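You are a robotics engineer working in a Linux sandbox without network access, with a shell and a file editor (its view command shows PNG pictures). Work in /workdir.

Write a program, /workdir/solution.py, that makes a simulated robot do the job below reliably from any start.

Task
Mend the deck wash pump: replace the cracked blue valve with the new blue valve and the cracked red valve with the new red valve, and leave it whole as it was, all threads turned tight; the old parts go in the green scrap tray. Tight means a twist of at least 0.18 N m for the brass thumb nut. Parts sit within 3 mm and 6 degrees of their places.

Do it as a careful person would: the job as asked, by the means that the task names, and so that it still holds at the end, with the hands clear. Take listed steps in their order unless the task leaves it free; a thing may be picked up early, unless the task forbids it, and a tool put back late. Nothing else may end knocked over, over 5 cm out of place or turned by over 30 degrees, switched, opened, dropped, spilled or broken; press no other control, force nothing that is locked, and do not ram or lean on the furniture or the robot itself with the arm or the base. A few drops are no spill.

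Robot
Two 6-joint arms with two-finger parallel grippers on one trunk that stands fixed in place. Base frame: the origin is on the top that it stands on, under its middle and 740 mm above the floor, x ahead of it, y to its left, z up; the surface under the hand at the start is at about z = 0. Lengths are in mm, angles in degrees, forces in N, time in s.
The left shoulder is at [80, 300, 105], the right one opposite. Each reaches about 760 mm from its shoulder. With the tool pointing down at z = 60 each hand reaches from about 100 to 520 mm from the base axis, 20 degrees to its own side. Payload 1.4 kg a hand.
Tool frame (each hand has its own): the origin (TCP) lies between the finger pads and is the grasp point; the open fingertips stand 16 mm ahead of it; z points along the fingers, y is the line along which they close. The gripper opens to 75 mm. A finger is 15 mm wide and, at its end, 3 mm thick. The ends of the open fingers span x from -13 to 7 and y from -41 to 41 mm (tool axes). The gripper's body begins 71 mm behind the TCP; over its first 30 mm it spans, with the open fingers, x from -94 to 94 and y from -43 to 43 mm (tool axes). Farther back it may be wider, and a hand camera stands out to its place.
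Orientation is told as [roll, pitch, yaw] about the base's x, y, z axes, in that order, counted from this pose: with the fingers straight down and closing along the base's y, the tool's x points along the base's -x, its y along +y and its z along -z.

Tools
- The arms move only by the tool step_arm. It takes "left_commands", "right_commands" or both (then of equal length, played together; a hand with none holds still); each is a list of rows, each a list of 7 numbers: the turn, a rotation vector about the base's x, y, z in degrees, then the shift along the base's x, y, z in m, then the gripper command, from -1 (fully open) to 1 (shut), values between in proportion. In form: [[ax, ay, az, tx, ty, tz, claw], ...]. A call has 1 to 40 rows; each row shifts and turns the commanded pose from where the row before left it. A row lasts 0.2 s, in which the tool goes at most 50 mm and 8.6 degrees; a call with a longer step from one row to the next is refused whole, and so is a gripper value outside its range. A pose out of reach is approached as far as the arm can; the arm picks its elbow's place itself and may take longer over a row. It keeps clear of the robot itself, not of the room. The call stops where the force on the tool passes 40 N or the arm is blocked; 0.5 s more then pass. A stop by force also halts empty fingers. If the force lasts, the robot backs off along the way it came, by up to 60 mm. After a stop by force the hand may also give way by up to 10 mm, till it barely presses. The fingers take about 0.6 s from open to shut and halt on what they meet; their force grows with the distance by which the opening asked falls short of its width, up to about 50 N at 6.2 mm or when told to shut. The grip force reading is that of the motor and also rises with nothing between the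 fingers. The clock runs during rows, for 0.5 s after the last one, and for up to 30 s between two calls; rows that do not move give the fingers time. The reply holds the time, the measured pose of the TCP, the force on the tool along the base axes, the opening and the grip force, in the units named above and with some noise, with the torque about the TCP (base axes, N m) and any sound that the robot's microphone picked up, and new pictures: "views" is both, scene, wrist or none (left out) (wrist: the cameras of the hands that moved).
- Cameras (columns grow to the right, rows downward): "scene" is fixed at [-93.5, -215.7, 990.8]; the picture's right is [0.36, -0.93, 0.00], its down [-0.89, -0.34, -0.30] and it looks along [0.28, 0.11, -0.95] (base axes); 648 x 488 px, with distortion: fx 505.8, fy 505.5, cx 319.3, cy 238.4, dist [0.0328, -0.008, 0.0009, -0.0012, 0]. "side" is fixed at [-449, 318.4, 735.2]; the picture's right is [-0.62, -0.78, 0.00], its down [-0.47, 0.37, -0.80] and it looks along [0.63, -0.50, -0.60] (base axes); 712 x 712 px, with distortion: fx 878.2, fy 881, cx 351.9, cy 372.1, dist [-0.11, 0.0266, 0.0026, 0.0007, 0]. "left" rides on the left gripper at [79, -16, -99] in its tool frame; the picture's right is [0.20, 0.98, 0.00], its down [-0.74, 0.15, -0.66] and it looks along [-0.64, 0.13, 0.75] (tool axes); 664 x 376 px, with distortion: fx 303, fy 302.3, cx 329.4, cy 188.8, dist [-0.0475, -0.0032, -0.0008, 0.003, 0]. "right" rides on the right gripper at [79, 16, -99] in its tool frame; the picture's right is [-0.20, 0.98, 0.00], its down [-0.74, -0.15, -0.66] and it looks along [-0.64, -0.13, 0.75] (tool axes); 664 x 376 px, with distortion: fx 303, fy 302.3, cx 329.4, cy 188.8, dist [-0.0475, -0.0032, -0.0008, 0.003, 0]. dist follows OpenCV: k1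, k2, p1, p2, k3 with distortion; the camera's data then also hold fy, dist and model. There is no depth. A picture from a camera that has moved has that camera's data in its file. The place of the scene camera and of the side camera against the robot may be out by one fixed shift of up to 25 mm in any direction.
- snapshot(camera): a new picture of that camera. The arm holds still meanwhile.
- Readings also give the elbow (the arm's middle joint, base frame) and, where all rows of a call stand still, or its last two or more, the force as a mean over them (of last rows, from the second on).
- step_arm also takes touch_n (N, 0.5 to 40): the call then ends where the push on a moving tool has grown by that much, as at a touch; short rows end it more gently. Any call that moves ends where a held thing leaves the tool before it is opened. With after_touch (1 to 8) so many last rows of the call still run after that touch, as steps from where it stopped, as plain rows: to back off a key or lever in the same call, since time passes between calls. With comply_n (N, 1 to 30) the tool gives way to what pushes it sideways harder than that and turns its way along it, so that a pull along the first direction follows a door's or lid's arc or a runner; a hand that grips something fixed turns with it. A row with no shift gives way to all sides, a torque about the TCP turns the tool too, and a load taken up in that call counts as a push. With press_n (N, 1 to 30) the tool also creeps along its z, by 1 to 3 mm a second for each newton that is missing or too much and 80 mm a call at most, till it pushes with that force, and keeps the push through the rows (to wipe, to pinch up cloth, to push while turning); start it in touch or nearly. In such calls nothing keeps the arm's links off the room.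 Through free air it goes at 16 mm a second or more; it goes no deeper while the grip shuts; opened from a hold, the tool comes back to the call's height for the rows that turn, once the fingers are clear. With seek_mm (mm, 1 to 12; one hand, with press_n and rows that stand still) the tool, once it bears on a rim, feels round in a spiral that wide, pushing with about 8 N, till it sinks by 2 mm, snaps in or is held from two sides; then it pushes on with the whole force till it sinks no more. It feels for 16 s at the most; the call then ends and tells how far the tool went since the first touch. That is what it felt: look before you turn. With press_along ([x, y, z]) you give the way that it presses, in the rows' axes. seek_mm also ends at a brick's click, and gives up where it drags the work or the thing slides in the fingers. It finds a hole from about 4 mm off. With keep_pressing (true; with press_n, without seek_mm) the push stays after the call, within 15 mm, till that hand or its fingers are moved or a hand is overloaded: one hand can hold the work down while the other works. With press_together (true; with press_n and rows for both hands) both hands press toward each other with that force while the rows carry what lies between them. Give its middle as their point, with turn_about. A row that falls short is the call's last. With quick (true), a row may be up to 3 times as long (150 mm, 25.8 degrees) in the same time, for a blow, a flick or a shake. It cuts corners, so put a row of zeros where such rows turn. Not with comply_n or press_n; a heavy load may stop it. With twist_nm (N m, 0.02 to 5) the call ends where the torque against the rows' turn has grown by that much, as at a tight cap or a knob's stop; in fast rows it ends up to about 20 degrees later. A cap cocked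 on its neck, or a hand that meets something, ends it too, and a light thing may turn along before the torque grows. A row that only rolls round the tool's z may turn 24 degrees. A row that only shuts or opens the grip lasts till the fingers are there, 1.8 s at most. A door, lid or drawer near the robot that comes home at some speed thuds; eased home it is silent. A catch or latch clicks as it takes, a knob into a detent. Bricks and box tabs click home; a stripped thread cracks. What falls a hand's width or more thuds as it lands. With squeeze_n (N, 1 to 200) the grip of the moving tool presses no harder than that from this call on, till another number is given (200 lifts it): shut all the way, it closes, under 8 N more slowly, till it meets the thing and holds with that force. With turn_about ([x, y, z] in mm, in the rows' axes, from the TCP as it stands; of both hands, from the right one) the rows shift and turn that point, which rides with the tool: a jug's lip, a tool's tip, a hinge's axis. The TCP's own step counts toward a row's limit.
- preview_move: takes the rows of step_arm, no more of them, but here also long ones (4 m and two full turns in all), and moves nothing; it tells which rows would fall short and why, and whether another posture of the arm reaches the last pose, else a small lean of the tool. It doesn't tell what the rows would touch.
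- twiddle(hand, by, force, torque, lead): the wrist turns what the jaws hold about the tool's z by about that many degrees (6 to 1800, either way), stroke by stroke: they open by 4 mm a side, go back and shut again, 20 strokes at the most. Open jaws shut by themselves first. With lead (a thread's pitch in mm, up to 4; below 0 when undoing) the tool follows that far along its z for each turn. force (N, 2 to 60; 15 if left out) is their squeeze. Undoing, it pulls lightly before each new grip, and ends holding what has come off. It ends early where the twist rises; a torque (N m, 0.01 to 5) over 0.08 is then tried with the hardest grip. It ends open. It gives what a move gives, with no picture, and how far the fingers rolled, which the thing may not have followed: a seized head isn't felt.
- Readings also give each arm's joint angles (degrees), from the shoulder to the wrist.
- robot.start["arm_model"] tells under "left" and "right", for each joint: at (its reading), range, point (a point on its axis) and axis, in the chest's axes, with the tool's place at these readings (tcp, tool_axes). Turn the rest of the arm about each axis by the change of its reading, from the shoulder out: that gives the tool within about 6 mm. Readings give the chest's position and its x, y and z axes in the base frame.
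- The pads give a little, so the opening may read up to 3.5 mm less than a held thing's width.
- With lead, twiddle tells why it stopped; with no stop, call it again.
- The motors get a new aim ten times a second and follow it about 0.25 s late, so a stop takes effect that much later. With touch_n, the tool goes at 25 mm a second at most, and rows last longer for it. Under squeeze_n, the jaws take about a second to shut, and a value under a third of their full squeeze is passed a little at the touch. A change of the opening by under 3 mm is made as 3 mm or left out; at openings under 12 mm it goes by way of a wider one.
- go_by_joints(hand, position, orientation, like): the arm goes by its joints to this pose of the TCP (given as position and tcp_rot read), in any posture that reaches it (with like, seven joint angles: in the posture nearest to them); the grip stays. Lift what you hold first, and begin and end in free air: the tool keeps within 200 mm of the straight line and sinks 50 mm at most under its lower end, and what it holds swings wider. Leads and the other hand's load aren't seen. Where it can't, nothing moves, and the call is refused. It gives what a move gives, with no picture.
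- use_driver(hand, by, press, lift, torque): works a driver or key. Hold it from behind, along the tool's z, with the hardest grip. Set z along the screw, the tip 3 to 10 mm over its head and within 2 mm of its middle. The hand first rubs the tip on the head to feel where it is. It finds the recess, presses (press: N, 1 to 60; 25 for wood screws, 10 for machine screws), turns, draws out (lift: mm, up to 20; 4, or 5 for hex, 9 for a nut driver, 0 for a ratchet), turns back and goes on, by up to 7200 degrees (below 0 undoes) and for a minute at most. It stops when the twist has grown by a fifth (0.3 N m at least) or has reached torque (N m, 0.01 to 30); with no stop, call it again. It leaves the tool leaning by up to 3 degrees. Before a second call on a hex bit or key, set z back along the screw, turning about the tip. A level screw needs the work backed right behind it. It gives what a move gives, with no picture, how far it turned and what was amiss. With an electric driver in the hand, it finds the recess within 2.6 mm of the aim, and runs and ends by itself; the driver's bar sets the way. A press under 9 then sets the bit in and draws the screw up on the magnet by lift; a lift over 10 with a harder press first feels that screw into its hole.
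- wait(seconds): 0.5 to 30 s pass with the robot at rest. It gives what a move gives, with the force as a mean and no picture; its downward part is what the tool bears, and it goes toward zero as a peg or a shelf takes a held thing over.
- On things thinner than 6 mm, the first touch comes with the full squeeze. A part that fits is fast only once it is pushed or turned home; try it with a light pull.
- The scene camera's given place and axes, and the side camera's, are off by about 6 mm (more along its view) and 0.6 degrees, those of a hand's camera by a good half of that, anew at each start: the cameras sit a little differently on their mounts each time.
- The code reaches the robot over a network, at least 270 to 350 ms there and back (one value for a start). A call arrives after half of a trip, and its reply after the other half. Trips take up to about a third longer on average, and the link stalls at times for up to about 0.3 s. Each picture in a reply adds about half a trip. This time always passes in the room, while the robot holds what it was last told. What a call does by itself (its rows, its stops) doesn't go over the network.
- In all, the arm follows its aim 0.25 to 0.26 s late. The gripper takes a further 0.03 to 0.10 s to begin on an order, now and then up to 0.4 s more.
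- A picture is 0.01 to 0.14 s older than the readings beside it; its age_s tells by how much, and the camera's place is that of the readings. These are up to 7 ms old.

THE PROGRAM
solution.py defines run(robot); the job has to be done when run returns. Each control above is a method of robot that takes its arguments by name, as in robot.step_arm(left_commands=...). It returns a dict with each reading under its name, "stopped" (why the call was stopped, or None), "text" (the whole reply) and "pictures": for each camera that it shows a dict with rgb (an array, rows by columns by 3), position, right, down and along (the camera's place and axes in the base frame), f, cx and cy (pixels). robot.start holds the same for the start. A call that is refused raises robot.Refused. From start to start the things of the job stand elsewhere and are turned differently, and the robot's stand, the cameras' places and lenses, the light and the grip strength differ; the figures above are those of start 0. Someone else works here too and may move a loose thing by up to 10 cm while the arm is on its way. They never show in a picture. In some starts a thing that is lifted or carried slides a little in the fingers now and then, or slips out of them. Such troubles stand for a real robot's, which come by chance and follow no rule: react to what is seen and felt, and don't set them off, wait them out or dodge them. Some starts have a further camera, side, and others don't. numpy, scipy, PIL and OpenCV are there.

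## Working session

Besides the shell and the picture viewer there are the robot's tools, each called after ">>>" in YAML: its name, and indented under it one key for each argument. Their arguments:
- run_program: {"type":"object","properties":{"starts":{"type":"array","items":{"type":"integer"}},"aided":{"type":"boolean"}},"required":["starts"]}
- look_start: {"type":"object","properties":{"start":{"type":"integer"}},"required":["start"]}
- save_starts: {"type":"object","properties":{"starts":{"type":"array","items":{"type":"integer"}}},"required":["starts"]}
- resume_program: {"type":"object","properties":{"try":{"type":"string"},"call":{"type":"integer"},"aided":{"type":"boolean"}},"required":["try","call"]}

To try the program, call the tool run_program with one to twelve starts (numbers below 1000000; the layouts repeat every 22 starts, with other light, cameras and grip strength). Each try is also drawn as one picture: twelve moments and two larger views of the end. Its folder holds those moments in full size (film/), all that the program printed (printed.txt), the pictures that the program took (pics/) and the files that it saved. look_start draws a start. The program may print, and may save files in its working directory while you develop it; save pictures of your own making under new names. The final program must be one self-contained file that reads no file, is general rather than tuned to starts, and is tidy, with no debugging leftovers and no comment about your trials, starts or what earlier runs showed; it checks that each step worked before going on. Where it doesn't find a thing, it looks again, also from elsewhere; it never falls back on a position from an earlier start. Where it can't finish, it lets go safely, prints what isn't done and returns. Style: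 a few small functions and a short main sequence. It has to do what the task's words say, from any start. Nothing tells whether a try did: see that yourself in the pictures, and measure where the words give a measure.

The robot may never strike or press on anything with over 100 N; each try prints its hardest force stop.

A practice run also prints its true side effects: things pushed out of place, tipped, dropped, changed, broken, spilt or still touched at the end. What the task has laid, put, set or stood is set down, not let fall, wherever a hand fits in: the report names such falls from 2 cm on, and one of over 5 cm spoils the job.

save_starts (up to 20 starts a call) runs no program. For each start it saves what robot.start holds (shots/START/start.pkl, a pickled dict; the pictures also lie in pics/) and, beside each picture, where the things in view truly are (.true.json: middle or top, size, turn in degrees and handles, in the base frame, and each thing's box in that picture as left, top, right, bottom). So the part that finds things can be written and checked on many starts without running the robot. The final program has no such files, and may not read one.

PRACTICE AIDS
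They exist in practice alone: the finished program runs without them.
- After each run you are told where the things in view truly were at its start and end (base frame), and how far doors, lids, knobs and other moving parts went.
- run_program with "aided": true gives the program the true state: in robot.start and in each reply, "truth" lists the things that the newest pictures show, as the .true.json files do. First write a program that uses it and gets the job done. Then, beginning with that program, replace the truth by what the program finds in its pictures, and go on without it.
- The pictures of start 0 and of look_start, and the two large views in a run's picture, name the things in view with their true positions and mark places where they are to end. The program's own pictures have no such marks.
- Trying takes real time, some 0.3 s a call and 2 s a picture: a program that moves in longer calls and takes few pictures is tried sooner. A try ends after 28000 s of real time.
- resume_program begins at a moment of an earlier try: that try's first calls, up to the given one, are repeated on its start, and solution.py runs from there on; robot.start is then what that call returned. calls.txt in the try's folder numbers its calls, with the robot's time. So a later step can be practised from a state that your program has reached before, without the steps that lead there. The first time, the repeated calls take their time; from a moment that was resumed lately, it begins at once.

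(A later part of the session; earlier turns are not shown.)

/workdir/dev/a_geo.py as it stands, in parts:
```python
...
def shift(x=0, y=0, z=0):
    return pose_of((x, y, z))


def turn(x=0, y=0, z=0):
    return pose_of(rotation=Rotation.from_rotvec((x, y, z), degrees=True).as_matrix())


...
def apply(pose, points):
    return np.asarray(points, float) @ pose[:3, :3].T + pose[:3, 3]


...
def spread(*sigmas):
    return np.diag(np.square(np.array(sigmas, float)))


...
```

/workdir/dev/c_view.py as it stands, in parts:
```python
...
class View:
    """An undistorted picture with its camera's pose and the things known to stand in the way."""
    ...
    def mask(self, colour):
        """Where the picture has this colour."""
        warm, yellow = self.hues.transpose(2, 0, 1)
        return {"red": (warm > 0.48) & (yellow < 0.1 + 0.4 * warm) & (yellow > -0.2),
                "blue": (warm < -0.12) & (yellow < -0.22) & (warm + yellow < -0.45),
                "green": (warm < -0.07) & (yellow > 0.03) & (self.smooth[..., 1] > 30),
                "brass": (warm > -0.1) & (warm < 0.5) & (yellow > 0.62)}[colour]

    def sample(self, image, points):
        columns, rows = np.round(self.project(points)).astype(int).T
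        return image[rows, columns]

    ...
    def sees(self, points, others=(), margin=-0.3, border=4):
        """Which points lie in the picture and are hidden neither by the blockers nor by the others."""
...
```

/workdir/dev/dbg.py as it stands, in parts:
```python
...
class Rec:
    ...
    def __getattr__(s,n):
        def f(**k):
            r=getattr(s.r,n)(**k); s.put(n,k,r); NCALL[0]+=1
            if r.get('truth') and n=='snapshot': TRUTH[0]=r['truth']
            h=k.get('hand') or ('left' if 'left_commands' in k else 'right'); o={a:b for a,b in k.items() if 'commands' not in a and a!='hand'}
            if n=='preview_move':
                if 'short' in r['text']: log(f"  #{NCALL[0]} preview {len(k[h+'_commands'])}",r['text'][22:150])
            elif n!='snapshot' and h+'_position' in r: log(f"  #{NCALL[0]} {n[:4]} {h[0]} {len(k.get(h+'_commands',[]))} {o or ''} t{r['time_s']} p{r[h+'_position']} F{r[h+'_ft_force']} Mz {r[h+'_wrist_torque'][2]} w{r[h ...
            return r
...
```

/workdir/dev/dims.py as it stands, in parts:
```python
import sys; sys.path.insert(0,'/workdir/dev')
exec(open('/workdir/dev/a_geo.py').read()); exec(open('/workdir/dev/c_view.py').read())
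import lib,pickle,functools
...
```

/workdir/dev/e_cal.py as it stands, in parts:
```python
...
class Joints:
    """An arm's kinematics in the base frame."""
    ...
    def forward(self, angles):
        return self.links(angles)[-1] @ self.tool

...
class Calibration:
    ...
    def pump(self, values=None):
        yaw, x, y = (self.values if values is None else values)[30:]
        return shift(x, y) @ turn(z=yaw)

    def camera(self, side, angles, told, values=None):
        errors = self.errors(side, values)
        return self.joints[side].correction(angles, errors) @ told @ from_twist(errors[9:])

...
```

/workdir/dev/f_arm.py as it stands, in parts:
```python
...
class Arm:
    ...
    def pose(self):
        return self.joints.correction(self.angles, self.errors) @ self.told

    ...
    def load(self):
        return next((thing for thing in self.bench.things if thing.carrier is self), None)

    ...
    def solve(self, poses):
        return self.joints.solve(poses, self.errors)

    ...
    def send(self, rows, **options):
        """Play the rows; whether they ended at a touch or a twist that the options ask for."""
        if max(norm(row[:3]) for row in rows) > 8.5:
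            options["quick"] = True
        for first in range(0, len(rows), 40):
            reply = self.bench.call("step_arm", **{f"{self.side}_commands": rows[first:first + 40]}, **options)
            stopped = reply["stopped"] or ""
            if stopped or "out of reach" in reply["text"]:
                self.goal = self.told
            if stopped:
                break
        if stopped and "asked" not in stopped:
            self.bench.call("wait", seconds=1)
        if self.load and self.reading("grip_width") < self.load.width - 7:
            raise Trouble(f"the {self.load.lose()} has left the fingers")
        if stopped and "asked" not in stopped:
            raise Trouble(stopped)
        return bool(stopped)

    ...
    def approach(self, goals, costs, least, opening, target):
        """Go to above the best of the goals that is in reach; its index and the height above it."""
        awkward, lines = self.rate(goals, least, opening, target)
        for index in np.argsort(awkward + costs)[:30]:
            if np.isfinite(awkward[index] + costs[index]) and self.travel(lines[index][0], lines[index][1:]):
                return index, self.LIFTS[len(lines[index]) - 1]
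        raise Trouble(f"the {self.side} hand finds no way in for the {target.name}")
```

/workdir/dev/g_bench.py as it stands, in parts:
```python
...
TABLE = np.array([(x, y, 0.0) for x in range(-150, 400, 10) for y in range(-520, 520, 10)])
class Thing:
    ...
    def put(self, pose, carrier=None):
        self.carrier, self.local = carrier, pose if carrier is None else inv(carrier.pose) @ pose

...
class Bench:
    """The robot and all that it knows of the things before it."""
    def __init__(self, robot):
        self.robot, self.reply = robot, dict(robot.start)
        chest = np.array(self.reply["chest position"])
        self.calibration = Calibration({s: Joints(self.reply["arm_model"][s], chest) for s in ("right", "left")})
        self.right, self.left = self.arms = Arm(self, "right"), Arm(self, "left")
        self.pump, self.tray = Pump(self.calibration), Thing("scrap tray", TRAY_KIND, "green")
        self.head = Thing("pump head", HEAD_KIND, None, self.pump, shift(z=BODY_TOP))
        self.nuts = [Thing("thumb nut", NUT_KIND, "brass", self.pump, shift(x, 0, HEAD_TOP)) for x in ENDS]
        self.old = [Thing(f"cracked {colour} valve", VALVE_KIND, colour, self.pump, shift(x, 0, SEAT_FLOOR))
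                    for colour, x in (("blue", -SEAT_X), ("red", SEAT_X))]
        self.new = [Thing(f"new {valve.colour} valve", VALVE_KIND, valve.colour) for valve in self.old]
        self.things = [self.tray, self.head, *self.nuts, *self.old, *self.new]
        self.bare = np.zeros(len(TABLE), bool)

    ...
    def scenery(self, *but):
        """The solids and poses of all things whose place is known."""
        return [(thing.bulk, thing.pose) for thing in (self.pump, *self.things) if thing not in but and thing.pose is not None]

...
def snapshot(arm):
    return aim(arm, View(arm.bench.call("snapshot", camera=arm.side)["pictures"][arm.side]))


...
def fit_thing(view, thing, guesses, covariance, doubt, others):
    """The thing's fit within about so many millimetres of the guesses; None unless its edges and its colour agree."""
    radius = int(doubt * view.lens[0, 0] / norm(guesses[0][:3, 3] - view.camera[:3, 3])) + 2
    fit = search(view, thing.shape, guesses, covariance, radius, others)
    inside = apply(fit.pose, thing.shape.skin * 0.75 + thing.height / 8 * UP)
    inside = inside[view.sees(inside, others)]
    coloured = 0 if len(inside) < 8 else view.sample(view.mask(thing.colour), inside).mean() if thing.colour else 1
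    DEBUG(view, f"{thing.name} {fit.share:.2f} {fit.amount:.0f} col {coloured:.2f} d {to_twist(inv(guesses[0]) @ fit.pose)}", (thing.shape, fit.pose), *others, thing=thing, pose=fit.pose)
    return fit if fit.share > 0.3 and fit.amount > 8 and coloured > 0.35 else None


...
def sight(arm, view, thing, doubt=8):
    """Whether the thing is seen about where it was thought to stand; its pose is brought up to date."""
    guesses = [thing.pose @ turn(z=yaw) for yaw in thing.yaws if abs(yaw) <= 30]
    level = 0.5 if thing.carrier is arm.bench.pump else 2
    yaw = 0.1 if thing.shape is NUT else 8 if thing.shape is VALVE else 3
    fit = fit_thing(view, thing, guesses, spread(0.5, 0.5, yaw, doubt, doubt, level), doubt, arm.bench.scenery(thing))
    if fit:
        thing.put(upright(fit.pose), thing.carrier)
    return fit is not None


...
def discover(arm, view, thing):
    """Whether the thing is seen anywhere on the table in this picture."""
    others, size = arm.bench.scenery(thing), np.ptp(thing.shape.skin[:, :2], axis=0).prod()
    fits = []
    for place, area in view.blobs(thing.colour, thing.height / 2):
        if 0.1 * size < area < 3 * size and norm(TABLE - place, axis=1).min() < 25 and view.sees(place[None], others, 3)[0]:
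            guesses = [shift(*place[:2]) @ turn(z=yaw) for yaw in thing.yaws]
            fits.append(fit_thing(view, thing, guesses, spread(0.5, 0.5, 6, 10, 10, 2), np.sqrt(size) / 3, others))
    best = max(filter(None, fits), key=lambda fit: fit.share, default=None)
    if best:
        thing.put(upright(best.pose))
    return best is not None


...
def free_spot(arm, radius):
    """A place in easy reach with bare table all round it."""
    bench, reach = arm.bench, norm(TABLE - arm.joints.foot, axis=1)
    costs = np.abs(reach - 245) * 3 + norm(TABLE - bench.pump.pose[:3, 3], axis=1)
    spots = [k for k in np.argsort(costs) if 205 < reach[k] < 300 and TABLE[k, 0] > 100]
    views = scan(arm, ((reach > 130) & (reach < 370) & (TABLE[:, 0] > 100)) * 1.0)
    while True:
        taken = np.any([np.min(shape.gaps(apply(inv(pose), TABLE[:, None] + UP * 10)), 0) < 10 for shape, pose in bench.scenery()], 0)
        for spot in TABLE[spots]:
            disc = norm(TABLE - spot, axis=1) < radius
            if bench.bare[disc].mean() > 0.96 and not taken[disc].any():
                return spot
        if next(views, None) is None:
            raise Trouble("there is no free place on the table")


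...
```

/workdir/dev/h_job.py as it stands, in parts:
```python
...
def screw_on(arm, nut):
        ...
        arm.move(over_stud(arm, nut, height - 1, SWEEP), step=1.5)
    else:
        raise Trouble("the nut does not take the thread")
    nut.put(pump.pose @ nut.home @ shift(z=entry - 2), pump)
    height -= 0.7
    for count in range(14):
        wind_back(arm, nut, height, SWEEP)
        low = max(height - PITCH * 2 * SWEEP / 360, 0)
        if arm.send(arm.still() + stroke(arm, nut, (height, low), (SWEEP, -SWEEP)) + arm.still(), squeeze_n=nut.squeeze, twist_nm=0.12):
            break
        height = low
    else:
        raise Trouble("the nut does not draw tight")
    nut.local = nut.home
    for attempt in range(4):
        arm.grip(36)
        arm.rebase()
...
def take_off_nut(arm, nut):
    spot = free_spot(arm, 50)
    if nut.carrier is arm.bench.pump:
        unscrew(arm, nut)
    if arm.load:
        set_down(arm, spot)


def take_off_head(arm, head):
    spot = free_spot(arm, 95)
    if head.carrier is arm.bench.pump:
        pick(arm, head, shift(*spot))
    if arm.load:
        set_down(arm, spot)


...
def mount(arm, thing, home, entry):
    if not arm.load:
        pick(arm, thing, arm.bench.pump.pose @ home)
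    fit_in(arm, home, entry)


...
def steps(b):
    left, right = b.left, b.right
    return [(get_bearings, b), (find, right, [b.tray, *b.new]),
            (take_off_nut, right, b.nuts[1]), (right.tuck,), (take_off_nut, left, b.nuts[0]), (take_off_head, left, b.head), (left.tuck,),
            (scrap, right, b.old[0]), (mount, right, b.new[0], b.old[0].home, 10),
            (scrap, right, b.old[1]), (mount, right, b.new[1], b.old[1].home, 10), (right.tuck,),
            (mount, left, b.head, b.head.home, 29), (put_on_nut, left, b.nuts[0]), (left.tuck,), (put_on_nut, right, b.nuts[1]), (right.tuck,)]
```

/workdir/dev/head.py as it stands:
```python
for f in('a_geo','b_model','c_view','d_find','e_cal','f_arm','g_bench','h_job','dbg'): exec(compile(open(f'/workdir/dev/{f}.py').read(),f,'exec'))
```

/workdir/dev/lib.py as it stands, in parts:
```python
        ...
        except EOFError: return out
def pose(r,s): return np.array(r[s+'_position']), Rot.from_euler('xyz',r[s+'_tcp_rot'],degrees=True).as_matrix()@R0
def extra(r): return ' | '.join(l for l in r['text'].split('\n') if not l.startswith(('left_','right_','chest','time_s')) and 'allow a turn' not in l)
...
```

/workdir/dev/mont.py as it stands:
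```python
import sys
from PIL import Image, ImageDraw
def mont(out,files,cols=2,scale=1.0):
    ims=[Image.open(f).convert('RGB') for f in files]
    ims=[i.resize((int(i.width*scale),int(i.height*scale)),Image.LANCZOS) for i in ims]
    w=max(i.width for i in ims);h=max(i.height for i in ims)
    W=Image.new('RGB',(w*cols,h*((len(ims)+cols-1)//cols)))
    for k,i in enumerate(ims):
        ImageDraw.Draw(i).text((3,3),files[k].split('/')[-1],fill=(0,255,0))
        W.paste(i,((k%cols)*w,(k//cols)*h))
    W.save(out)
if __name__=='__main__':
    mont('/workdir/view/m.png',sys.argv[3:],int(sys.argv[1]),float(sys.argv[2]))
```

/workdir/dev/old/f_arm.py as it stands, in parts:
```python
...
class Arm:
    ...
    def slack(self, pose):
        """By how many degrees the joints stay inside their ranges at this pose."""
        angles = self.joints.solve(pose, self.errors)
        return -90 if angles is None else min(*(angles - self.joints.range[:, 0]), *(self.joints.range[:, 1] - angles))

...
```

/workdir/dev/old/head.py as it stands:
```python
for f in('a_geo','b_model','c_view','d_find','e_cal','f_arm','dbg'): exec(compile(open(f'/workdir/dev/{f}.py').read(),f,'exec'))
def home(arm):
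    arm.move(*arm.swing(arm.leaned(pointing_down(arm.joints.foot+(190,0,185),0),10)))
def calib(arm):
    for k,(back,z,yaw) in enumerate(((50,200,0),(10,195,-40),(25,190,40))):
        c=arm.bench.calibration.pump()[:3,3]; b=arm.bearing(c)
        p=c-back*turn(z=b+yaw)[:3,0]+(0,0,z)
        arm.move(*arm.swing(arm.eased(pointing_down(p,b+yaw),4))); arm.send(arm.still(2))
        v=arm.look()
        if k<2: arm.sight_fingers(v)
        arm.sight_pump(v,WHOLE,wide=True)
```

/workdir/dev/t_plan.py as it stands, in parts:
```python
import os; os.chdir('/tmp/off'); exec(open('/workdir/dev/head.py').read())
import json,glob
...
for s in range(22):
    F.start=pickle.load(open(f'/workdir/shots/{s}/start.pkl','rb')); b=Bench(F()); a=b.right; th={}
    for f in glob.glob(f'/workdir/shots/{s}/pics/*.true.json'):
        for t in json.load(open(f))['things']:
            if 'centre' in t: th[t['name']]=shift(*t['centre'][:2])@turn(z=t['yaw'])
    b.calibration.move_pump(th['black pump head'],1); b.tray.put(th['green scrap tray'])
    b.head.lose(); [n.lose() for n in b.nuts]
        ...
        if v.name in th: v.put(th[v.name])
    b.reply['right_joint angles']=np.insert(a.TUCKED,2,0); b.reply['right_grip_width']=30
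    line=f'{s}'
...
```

```bash
cd /workdir; cut -c1-190 runs/014_start0/out.txt | head -75; grep -v "^  #" runs/014_start2/out.txt | cut -c1-190 | head -30
```

```text
KEEP 0 at call 0 t 0.0 real 0 cpu 1
STEP 0 get_bearings
  #1 step r 8  t2.4 p[229.2, -299.7, 196.8] F[-0.1, 0.8, 0.7] Mz -0.02 w75.0 
  #2 step l 8  t4.8 p[232.7, 298.2, 196.3] F[0.9, 0.0, 1.2] Mz 0.03 w75.0 
  #6 step l 15  t12.0 p[172.9, -7.1, 204.9] F[-0.9, 1.4, -1.0] Mz -0.02 w75.0 
[d001 #7] fingers 0.87
[d002 #7] pump left 0.49 261 [ -0.35  -5.81   1.14 -15.69 -34.98  -0.8 ]
  #9 step l 7  t18.1 p[223.8, -8.4, 190.0] F[-0.7, 1.0, -0.8] Mz 0.0 w75.0 
[d003 #10] fingers 0.77
[d004 #10] pump left 0.62 254 [ 0.08 -0.41  0.07  0.5  -0.39  0.13]
  #12 step l 16  t25.4 p[196.5, -14.9, 191.7] F[1.2, -0.8, 0.4] Mz 0.02 w75.0 
[d005 #13] fingers 0.88
[d006 #13] pump left 0.54 308 [ 0.1   0.11  0.07 -1.54  0.86 -0.16]
  #15 step l 15  t30.6 p[229.3, 296.9, 196.2] F[-0.2, -0.5, 1.1] Mz -0.02 w75.0 
  #17 step r 11  t34.1 p[197.7, -85.8, 204.2] F[0.7, 0.1, 1.3] Mz 0.0 w75.0 
[d007 #18] fingers 0.82
[d008 #18] pump right 0.60 301 [ -0.66   1.13   4.1   -4.72 -12.79   4.77]
  #20 step r 7  t40.1 p[190.4, -55.0, 196.7] F[-0.4, -1.4, -1.2] Mz 0.05 w75.0 
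[d009 #21] fingers 0.76
[d010 #21] pump right 0.56 325 [ 0.01  0.16  0.18 -0.85 -0.1  -0.64]
  #23 step r 16  t47.9 p[212.7, -71.7, 198.7] F[0.5, 0.8, 0.0] Mz -0.03 w75.0 
[d011 #24] fingers 0.84
[d012 #24] pump right 0.56 295 [-0.09  0.16  0.3   0.82  0.3   0.5 ]
  #26 step r 23  t54.6 p[228.6, -301.3, 196.2] F[-0.6, -0.6, 0.1] Mz 0.06 w75.0 
KEEP 1 at call 26 t 54.6 real 87 cpu 14
STEP 1 find
  #27 step r 1  t55.7 p[228.5, -301.3, 196.1] F[-0.4, 0.2, -0.2] Mz 0.02 w75.0 
  #30 step r 15  t61.1 p[25.5, -115.3, 200.0] F[0.3, 0.0, 0.6] Mz -0.02 w75.0 
[d013 #31] bare [0.11 0.25]
[d014 #31] scrap tray 0.53 77 col 0.97 d [-0.3  -0.34 16.56 -2.66 -0.07 -3.38] true [241.0, -246.0, 13.0] y-71 t0 err [ 8.  -3.1 -3.9]
[d015 #31] new blue valve 0.65 15 col 1.00 d [ 0.05  0.   29.53 -3.29 -0.78 -0.17] true [1.0, -126.0, 13.0] y-89 t0 err [ 9.1  7.5 -0.7]
[d016 #31] new red valve 0.54 27 col 0.73 d [ 0.01  0.04 -0.71  3.83  3.13  0.18] true [63.0, -74.0, 13.0] y-58 t0 err [11.8  6.3 -0.3]
KEEP 2 at call 31 t 61.1 real 100 cpu 15
STEP 2 take_off_nut
  #33 step r 17  t67.2 p[186.6, -103.8, 167.6] F[-1.2, -0.1, 0.0] Mz -0.01 w42.0 
  #34 step r 2  t68.4 p[186.5, -103.6, 167.0] F[-0.6, -2.2, -1.1] Mz 0.01 w42.0 
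[d017 #35] pump right 0.67 218 [-0.13  0.04  0.2  -0.83  1.92 -0.96]
  #36 step r 2  t70.5 p[184.8, -104.7, 156.5] F[-0.4, 0.5, 0.4] Mz -0.01 w42.0 
[d018 #37] pump right 0.68 235 [-0.01 -0.01  0.1  -0.24  0.06 -0.37]
  #38 step r 3  t72.8 p[184.1, -103.0, 142.9] F[1.2, 0.2, 0.8] Mz -0.03 w42.0 
  #39 step r 2  t74.1 p[184.3, -104.5, 142.7] F[0.6, 0.9, 1.0] Mz 0.02 w42.0 
  #40 step r 2  t75.4 p[184.2, -104.0, 142.2] F[0.3, -0.4, -0.3] Mz -0.01 w42.0 
  #41 step r 13 {'squeeze_n': 25, 'quick': True} t79.5 p[188.0, -98.3, 145.4] F[-1.7, 1.0, 4.2] Mz -0.06 w26.7 
  #42 step r 15 {'quick': True} t83.5 p[186.4, -102.9, 144.0] F[0.7, 1.2, 0.7] Mz 0.04 w36.6 
  #43 step r 13 {'squeeze_n': 25, 'quick': True} t87.7 p[187.9, -98.2, 146.7] F[-0.8, -1.3, 3.1] Mz -0.05 w27.0 
  #44 step r 15 {'quick': True} t91.8 p[185.2, -103.8, 144.0] F[1.0, 0.8, 0.5] Mz 0.01 w36.0 
  #45 step r 13 {'squeeze_n': 25, 'quick': True} t95.6 p[187.7, -98.4, 146.9] F[0.1, 0.8, 4.3] Mz -0.04 w26.1 
  #46 step r 15 {'quick': True} t99.8 p[185.1, -103.2, 144.5] F[0.9, 0.5, 0.5] Mz 0.03 w36.3 
  #47 step r 13 {'squeeze_n': 25, 'quick': True} t103.7 p[188.3, -98.4, 147.8] F[0.0, 0.5, 2.5] Mz -0.06 w27.0 
  #48 step r 15 {'quick': True} t107.8 p[186.4, -103.4, 145.2] F[1.2, 0.3, 0.3] Mz 0.0 w36.0 
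  #49 step r 13 {'squeeze_n': 25, 'quick': True} t112.2 p[188.0, -98.7, 148.5] F[-1.2, 1.5, 2.8] Mz -0.02 w26.7 
  #50 step r 15 {'quick': True} t116.3 p[184.0, -104.8, 147.0] F[0.7, -0.1, -0.4] Mz -0.01 w35.7 
  #51 step r 13 {'squeeze_n': 25, 'quick': True} t120.3 p[187.6, -98.2, 150.1] F[-0.1, -0.1, 5.6] Mz -0.02 w26.1 
  #52 step r 15 {'quick': True} t124.3 p[185.5, -102.9, 146.1] F[-0.4, -0.6, -0.8] Mz 0.06 w36.3 
  #53 step r 13 {'squeeze_n': 25, 'quick': True} t128.2 p[187.8, -98.3, 149.6] F[0.1, -0.2, 0.1] Mz -0.04 w27.0 
  #54 step r 15 {'quick': True} t132.3 p[184.6, -102.6, 148.3] F[1.1, 0.6, 0.3] Mz -0.02 w36.0 
  #55 step r 13 {'squeeze_n': 25, 'quick': True} t136.3 p[187.5, -98.3, 151.0] F[-0.6, 0.5, 5.6] Mz -0.02 w26.4 
  #56 step r 3  t137.8 p[187.8, -98.7, 151.5] F[1.2, -1.4, -5.4] Mz -0.01 w26.4 
  #57 step r 15 {'quick': True} t141.9 p[184.5, -104.2, 147.6] F[1.5, 0.7, 0.9] Mz 0.04 w36.6 
  #58 step r 13 {'squeeze_n': 25, 'quick': True} t145.8 p[187.7, -98.6, 151.3] F[-0.1, 0.9, 1.3] Mz -0.02 w26.1 
  #59 step r 3  t147.2 p[187.1, -99.7, 154.4] F[-0.9, 0.0, -1.1] Mz -0.03 w26.1 
  #60 step r 3  t148.7 p[187.4, -99.4, 155.9] F[-0.4, 1.4, -0.9] Mz -0.01 w26.1 
  #61 step r 5  t150.7 p[186.4, -98.8, 171.9] F[-0.1, -0.7, -0.9] Mz 0.0 w26.1 
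[d019 #62] thumb nut 0.63 37 col 0.99 d [-1.08 -0.13  0.01  0.47  0.08 -0.52] true [184.0, -107.0, 156.0] y-114 t0 err [ 8.5 -0.2  1.2]
Traceback (most recent call last):
  File "dbg", line 44, in dev_run
  File "h_job", line 260, in persist
  File "h_job", line 272, in take_off_nut
  File "h_job", line 83, in set_down
  File "h_job", line 67, in bring
  File "f_arm", line 191, in approach
TypeError: 'int' object is not subscriptable

KEEP 0 at call 0 t 0.0 real 0 cpu 1
STEP 0 get_bearings
[d001 #7] fingers 0.57
[d002 #7] pump left 0.42 226 [ -1.27  -0.12   3.88 -19.89  -9.88   4.5 ]
[d003 #10] fingers 0.83
[d004 #10] pump left 0.57 239 [-0.21 -0.17 -0.17  1.11  0.59 -0.18]
[d005 #13] fingers 0.72
[d006 #13] pump left 0.40 228 [ 0.04  0.05  0.    0.43  0.38 -0.26]
[d007 #18] fingers 0.82
[d008 #18] pump right 0.54 276 [  1.83   3.42   0.88   6.1  -12.37   4.63]
[d009 #21] fingers 0.85
[d010 #21] pump right 0.53 276 [ 0.17 -0.09 -0.51  0.69  1.56 -1.28]
[d011 #24] fingers 0.87
[d012 #24] pump right 0.54 310 [-0.28 -0.15  0.3   0.65 -0.51  0.36]
KEEP 1 at call 26 t 55.0 real 87 cpu 14
STEP 1 find
[d013 #31] bare [0.1  0.25]
[d014 #31] scrap tray 0.69 46 col 0.91 d [ 0.09 -0.03 -0.2  12.13 -0.14 -7.81] true [181.0, -183.0, 13.0] y-90 t0 err [-9.9 -2.2 -8.3]
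[d015 #31] new blue valve 0.37 25 col 0.96 d [ 0.03  0.07 -0.27 -2.13  1.8  -1.17] true [6.0, -152.0, 13.0] y-59 t0 err [-8.9 -1.  -1.7]
[d016 #31] new blue valve 0.29 6 col 0.57 d [-0.01 -0.02  0.06 -1.44  4.31  0.36] true [6.0, -152.0, 13.0] y-59 t0 err [366.8 123.6  -0.1]
[d017 #31] new red valve 0.44 27 col 1.00 d [ -0.03   0.   -14.39  -1.95   3.35  -0.51] true [94.0, -155.0, 13.0] y-72 t0 err [-8.7 -2.2 -1. ]
[d018 #31] new red valve 0.23 9 col 0.52 d [-0.01 -0.04 -0.18 -1.11  3.91  0.39] true [94.0, -155.0, 13.0] y-72 t0 err [271.6  87.8  -0.1]
KEEP 2 at call 31 t 61.9 real 101 cpu 16
STEP 2 take_off_nut
[d019 #35] pump right 0.55 193 [ 0.07  0.4  -0.08  0.35  0.26 -1.1 ]
[d020 #38] pump right 0.54 206 [-0.08  0.21 -0.12 -0.08  0.21 -0.41]
[d021 #64] thumb nut 0.52 31 col 0.92 d [-0.84 -0.18  0.01  1.27  0.12 -0.55] true [150.0, -65.0, 157.0] y-111 t1 err [-7.2  0.6  0.8]
Traceback (most recent call last):
  File "dbg", line 44, in dev_run
  File "h_job", line 260, in persist
```

```bash
cd /workdir; python3 - <<'E'
s=open('dev/f_arm.py').read()
s=s.replace('''        for index in np.argsort(awkward + costs)[:30]:
            if np.isfinite(awkward[index] + costs[index]) and''','''        for index in np.argsort(awkward + costs)[:30]:
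            if np.isfinite(awkward[index]) and''')
open('dev/f_arm.py','w').write(s)
s=open('dev/g_bench.py').read()
s=s.replace("level = 0.5 if thing.carrier is arm.bench.pump else 2","level = 0.3 if thing.carrier is arm.bench.pump or thing.shape in (TRAY, HEAD) else 2")
s=s.replace("spread(0.5, 0.5, 6, 10, 10, 2), np.sqrt","spread(0.2, 0.2, 6, 10, 10, 0.2), np.sqrt")
open('dev/g_bench.py','w').write(s)
E
cat > dev/t_smoke.py <<'E'
import os,sys; os.makedirs('/tmp/off',exist_ok=True); os.chdir('/tmp/off'); exec(open('/workdir/dev/head.py').read())
import json,glob
DEBUG=lambda *a,**k:None
class F:
    Refused=KeyError
    def __init__(s,st):
        s.start=st; s.r={k:v for k,v in st.items()}; s.J={h:Joints(st['arm_model'][h],np.array(st['chest position'])) for h in('left','right')}
        s.cmd={h:s.J[h].forward(np.array(st[h+'_joint angles'])[s.J[h].used]) for h in s.J}; s.mount={h:inv(s.cmd[h])@View(st['pictures'][h]).told for h in s.J}; s.twists=0
    def preview_move(s,**k):
        R=np.array(list(k.values())[0]); assert len(R)<=40 and norm(R[:,:3],axis=1).sum()<720; return {'text':''}
    def wait(s,**k): return s.r
    def snapshot(s,camera):
        p=dict(s.start['pictures'][camera])
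        if camera in s.J: C=s.cmd[camera]@s.mount[camera]; p.update(position=C[:3,3],right=C[:3,0],down=C[:3,1],along=C[:3,2])
        return {'pictures':{camera:p}}
    def step_arm(s,**k):
        h='left' if 'left_commands' in k else 'right'; T=s.cmd[h].copy(); R=k[h+'_commands']; assert len(R)<=40
        for w in R:
            assert norm(w[3:6])<=.05 and norm(w[:3])<=(25.8 if k.get('quick') else 8.6); T[:3,:3]=turn(*w[:3])[:3,:3]@T[:3,:3]; T[:3,3]+=np.array(w[3:6])*1000
        s.cmd[h]=T; q=s.J[h].solve([T],np.zeros(15))[0]; assert s.J[h].slack(q)>-1,q
        w=(1-R[-1][6])*37.5
        if w<1: w=min([t for t in B.things if t.pose is not None and t.width],key=lambda t:norm(apply(t.pose,(0,0,t.grip))-T[:3,3])).width
        s.twists+='twist_nm' in k
        s.r.update({h+'_position':T[:3,3].round(1).tolist(),h+'_tcp_rot':Rotation.from_matrix((T@TOOL_DOWN)[:3,:3]).as_euler('xyz',degrees=True),h+'_joint angles':np.insert(q,2,0),h+'_grip_width':w,
            h+'_ft_force':[0,0,-9*(CUR[0].startswith('put_on'))],h+'_wrist_torque':[0,0,.4],'stopped':'asked' if 'twist_nm' in k and s.twists%9==0 else None,'text':'','time_s':round(s.r['time_s']+.2*len(R)+.9,1)})
        return s.r
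sight_fingers=lambda *a:None
sight_pump=lambda arm,view,wide=False:arm.bench.pump.pose
real_fit=fit_thing
def fit_thing(view,thing,guesses,*a): return Fit(guesses[0],share=.6)
def discover(arm,view,thing):
    P=TH.get(thing.name.replace('scrap','green scrap'))
    if view.sees(P[None,:3,3],arm.bench.scenery(thing))[0]: thing.put(P); return True
    return False
def note_bare_table(b,view):
    seen=view.sees(TABLE,b.scenery(),3)&(norm(TABLE-view.camera[:3,3],axis=1)<430); L=apply(inv(TH['pump leaflet']),TABLE[seen])
    b.bare[seen]=~((np.abs(L[:,0])<210)&(L[:,1]>-97))&(TABLE[seen,1]>-470)
CUR=['']
for s in map(int,sys.argv[1:]):
    st=pickle.load(open(f'/workdir/shots/{s}/start.pkl','rb')); TH={}
    for f in glob.glob(f'/workdir/shots/{s}/pics/*.true.json'):
        for t in json.load(open(f))['things']:
            if 'centre' in t: TH[t['name']]=shift(*t['centre'][:2])@turn(z=t['yaw'])
    find_pump=lambda v:Fit(TH['black pump head'],share=1,amount=1)
    B=Bench(Rec(F(st))); t0=time.time(); line=str(s)
    try:
        for k,x in enumerate(steps(B)):
            CUR[0]=x[0].__name__; x[0](*x[1:])
            if 'take_off' in CUR[0]: line+=f' {x[2].pose[:2,3]}'
    except Trouble as e: line+=f' step {k} {CUR[0]} {e}'
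    print(line,B.reply['time_s'],f'{time.time()-t0:.0f}s',flush=True)
E
python3 dev/t_smoke.py 0 2
```

```text
0 [ 310.   -139.99] step 4 take_off_nut the thumb nut has left the fingers 219.4 4s
2 [ 279.99 -189.93] [290.03 209.96] [320.05 330.02] step 12 mount the pump head has left the fingers 399.4 14s
```

```bash
cd /workdir; python3 dev/mont.py 2 0.7 runs/014_start0/dbg/d013.jpg runs/014_start2/dbg/d013.jpg runs/014_start2/dbg/d014.jpg runs/014_start2/dbg/d021.jpg
```

```text
(no output)
```

View /workdir/view/m.png

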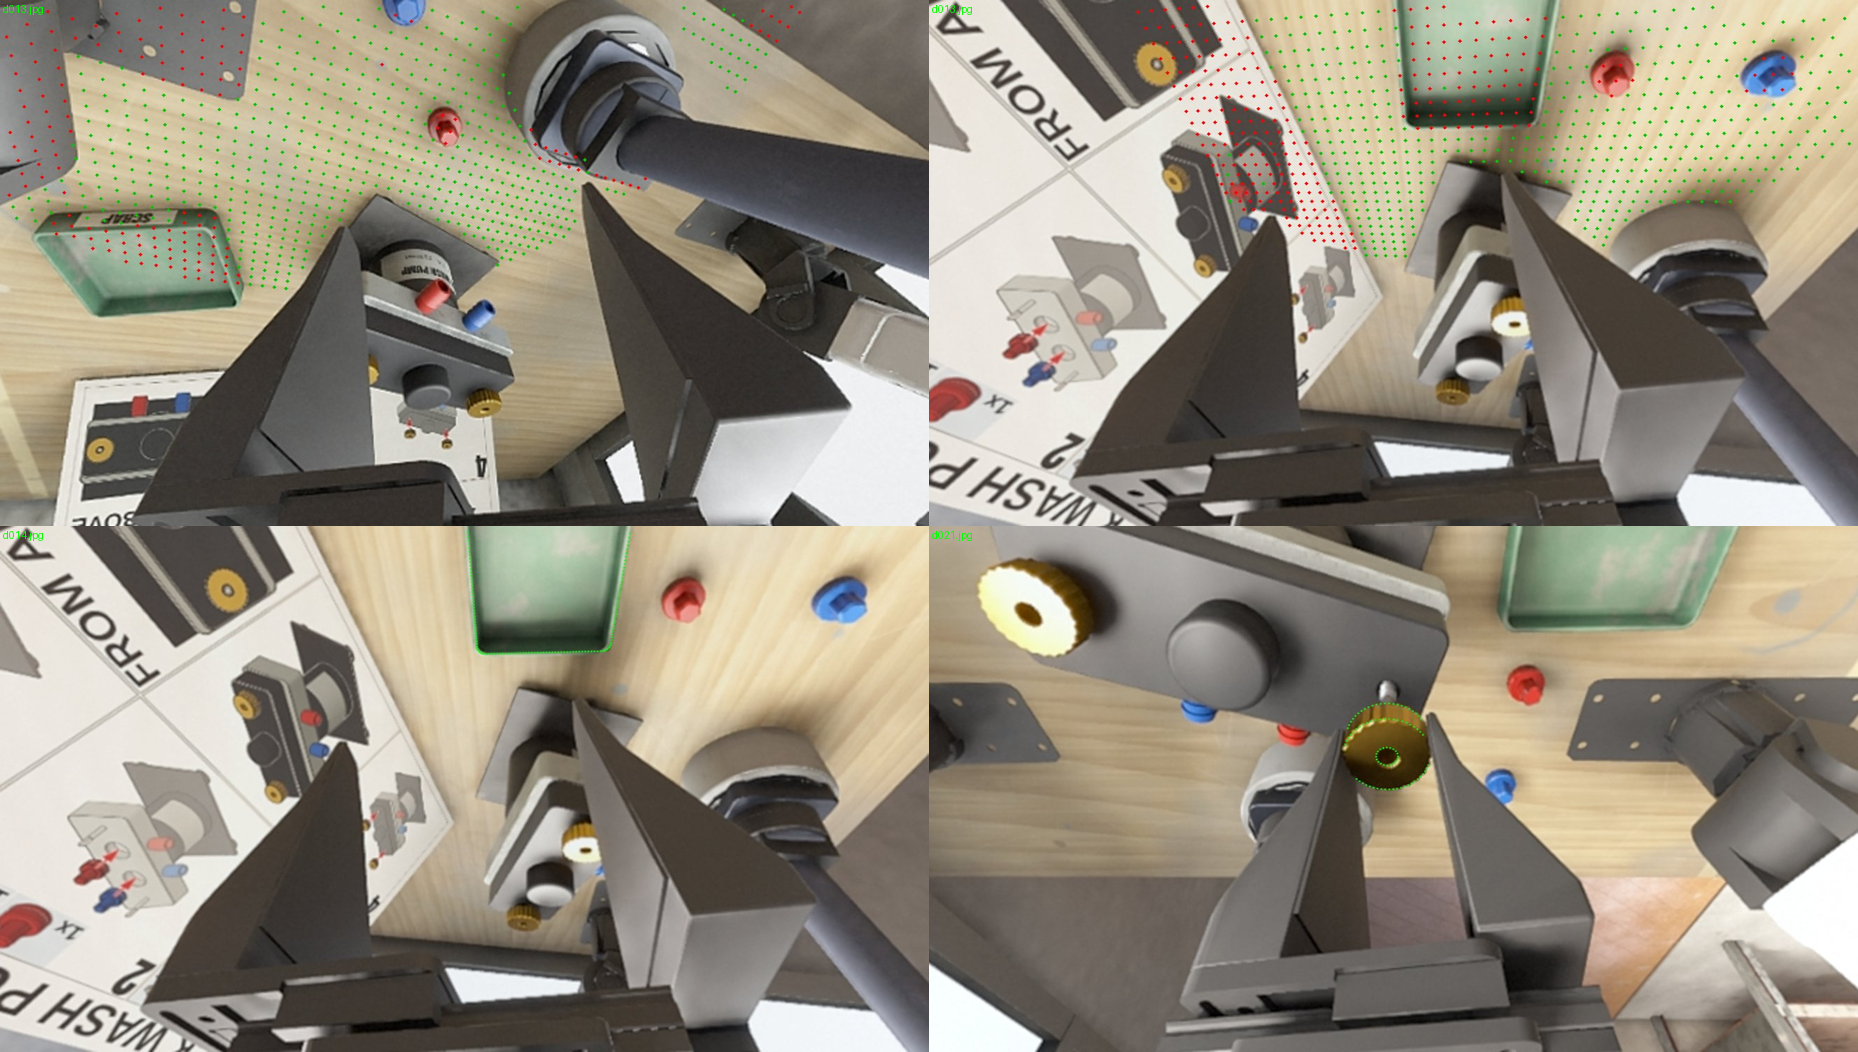

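```bash
cd /workdir; python3 - <<'E'
s=open('dev/t_smoke.py').read()
s=s.replace("if w<1: w=min([t for t in B.things if t.pose is not None and t.width],key=lambda t:norm(apply(t.pose,(0,0,t.grip))-T[:3,3])).width","if w<1: w=CUR[1].width")
s=s.replace("CUR[0]=x[0].__name__;","CUR[:]=x[0].__name__,x[2] if len(x)>2 else None;")
open('dev/t_smoke.py','w').write(s)
s=open('dev/g_bench.py').read()
s=s.replace("disc = norm(TABLE - spot, axis=1) < radius","disc = norm(TABLE - spot - (spot - arm.joints.foot) / 12, axis=1) < radius")
s=s.replace("coloured = 0 if len(inside) < 8 else view.sample(view.mask(thing.colour), inside).mean() if thing.colour else 1",
"coloured = view.sample(view.mask(thing.colour) | (view.smooth[..., :2].min(2) > 240), inside).mean() if len(inside) > 8 else 0")
s=s.replace('HEAD_KIND, None, self.pump','HEAD_KIND, "grey", self.pump')
open('dev/g_bench.py','w').write(s)
s=open('dev/c_view.py').read()
s=s.replace('''                "brass":''','''                "grey": (np.abs(warm) < 0.13) & (np.abs(yellow) < 0.16),
                "brass":''')
open('dev/c_view.py','w').write(s)
s=open('dev/h_job.py').read()
s=s.replace("free_spot(arm, 50)","free_spot(arm, 60)").replace("free_spot(arm, 95)","free_spot(arm, 105)")
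open('dev/h_job.py','w').write(s)
E
(python3 dev/t_smoke.py 0 1 2 3 4 5 6 7 8 9 10 > /tmp/s1 2>&1 &  python3 dev/t_smoke.py 11 12 13 14 15 16 17 18 19 20 21 > /tmp/s2 2>&1; wait); cat /tmp/s1 /tmp/s2
```

```text
0 [ 310.   -170.03] [280.02 190.03] [309.93 310.01] step 13 put_on_nut the left hand finds no way in for the thumb nut 411.0 18s
1 [ 279.96 -160.03] [280.05 189.97] [310.   310.01] step 13 put_on_nut the left hand finds no way in for the thumb nut 406.6 17s
2 [ 299.93 -340.02] [280.02 190.04] [309.97 310.01] step 13 put_on_nut the left hand finds no way in for the thumb nut 412.9 17s
3 [ 239.96 -130.  ] [279.98 190.02] [310.04 310.01] step 13 put_on_nut the left hand finds no way in for the thumb nut 416.1 16s
4 [ 279.96 -119.95] [279.99 190.  ] [310.05 310.01] step 13 put_on_nut the left hand finds no way in for the thumb nut 407.6 16s
5 [249.98 -79.97] [300.04 310.03] [240.   189.99] step 13 put_on_nut the left hand finds no way in for the thumb nut 417.8 17s
6 [ 249.96 -150.05] [280.07 199.99] [310.   320.02] step 13 put_on_nut the left hand finds no way in for the thumb nut 414.4 17s
7 [ 280.01 -130.  ] [290.01 210.  ] [310.02 330.03] step 13 put_on_nut the left hand finds no way in for the thumb nut 404.6 17s
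8 [ 299.99 -330.02] [280.01 170.02] [310.02 339.96] step 13 put_on_nut the left hand finds no way in for the thumb nut 412.8 17s
9 [ 310.   -290.04] [280.   190.05] [320.01 310.01] step 13 put_on_nut the left hand finds no way in for the thumb nut 404.8 16s
10 [ 229.96 -120.07] [280.01 189.98] [309.97 310.01] step 13 put_on_nut the left hand finds no way in for the thumb nut 408.2 14s
11 [ 250.01 -140.07] [220.03 110.01] [290.04 209.98] step 13 put_on_nut the left hand finds no way in for the thumb nut 408.3 17s
12 [ 289.98 -220.01] [300.04 310.03] [320.01 429.92] step 13 put_on_nut the left hand finds no way in for the thumb nut 414.6 18s
13 [ 249.97 -130.03] [279.99 189.98] [310.04 310.01] step 13 put_on_nut the left hand finds no way in for the thumb nut 413.5 16s
14 [ 300.02 -340.04] [229.97 120.  ] [300.06 230.  ] step 13 put_on_nut the left hand finds no way in for the thumb nut 406.2 16s
15 [ 300.03 -270.01] [280.05 189.99] [309.99 310.01] step 8 mount the right hand finds no way in for the new blue valve 282.4 9s
16 [ 280.06 -119.97] [279.93 189.98] [310.06 310.01] step 13 put_on_nut the left hand finds no way in for the thumb nut 407.1 16s
17 [ 300.05 -240.02] [230.02 120.02] [299.93 230.  ] step 13 put_on_nut the left hand finds no way in for the thumb nut 405.3 17s
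18 [269.93 -99.96] [230.03 120.04] [320.01 289.99] step 13 put_on_nut the left hand finds no way in for the thumb nut 406.9 16s
19 [ 300.   -259.96] [230.01 120.03] [329.97 310.  ] step 13 put_on_nut the left hand finds no way in for the thumb nut 418.4 15s
20 [ 249.98 -110.04] [299.95 260.01] [309.92 379.97] step 13 put_on_nut the left hand finds no way in for the thumb nut 408.3 15s
21 [ 250.02 -150.06] [279.98 189.99] [310.02 310.01] step 13 put_on_nut the left hand finds no way in for the thumb nut 420.7 15s
```

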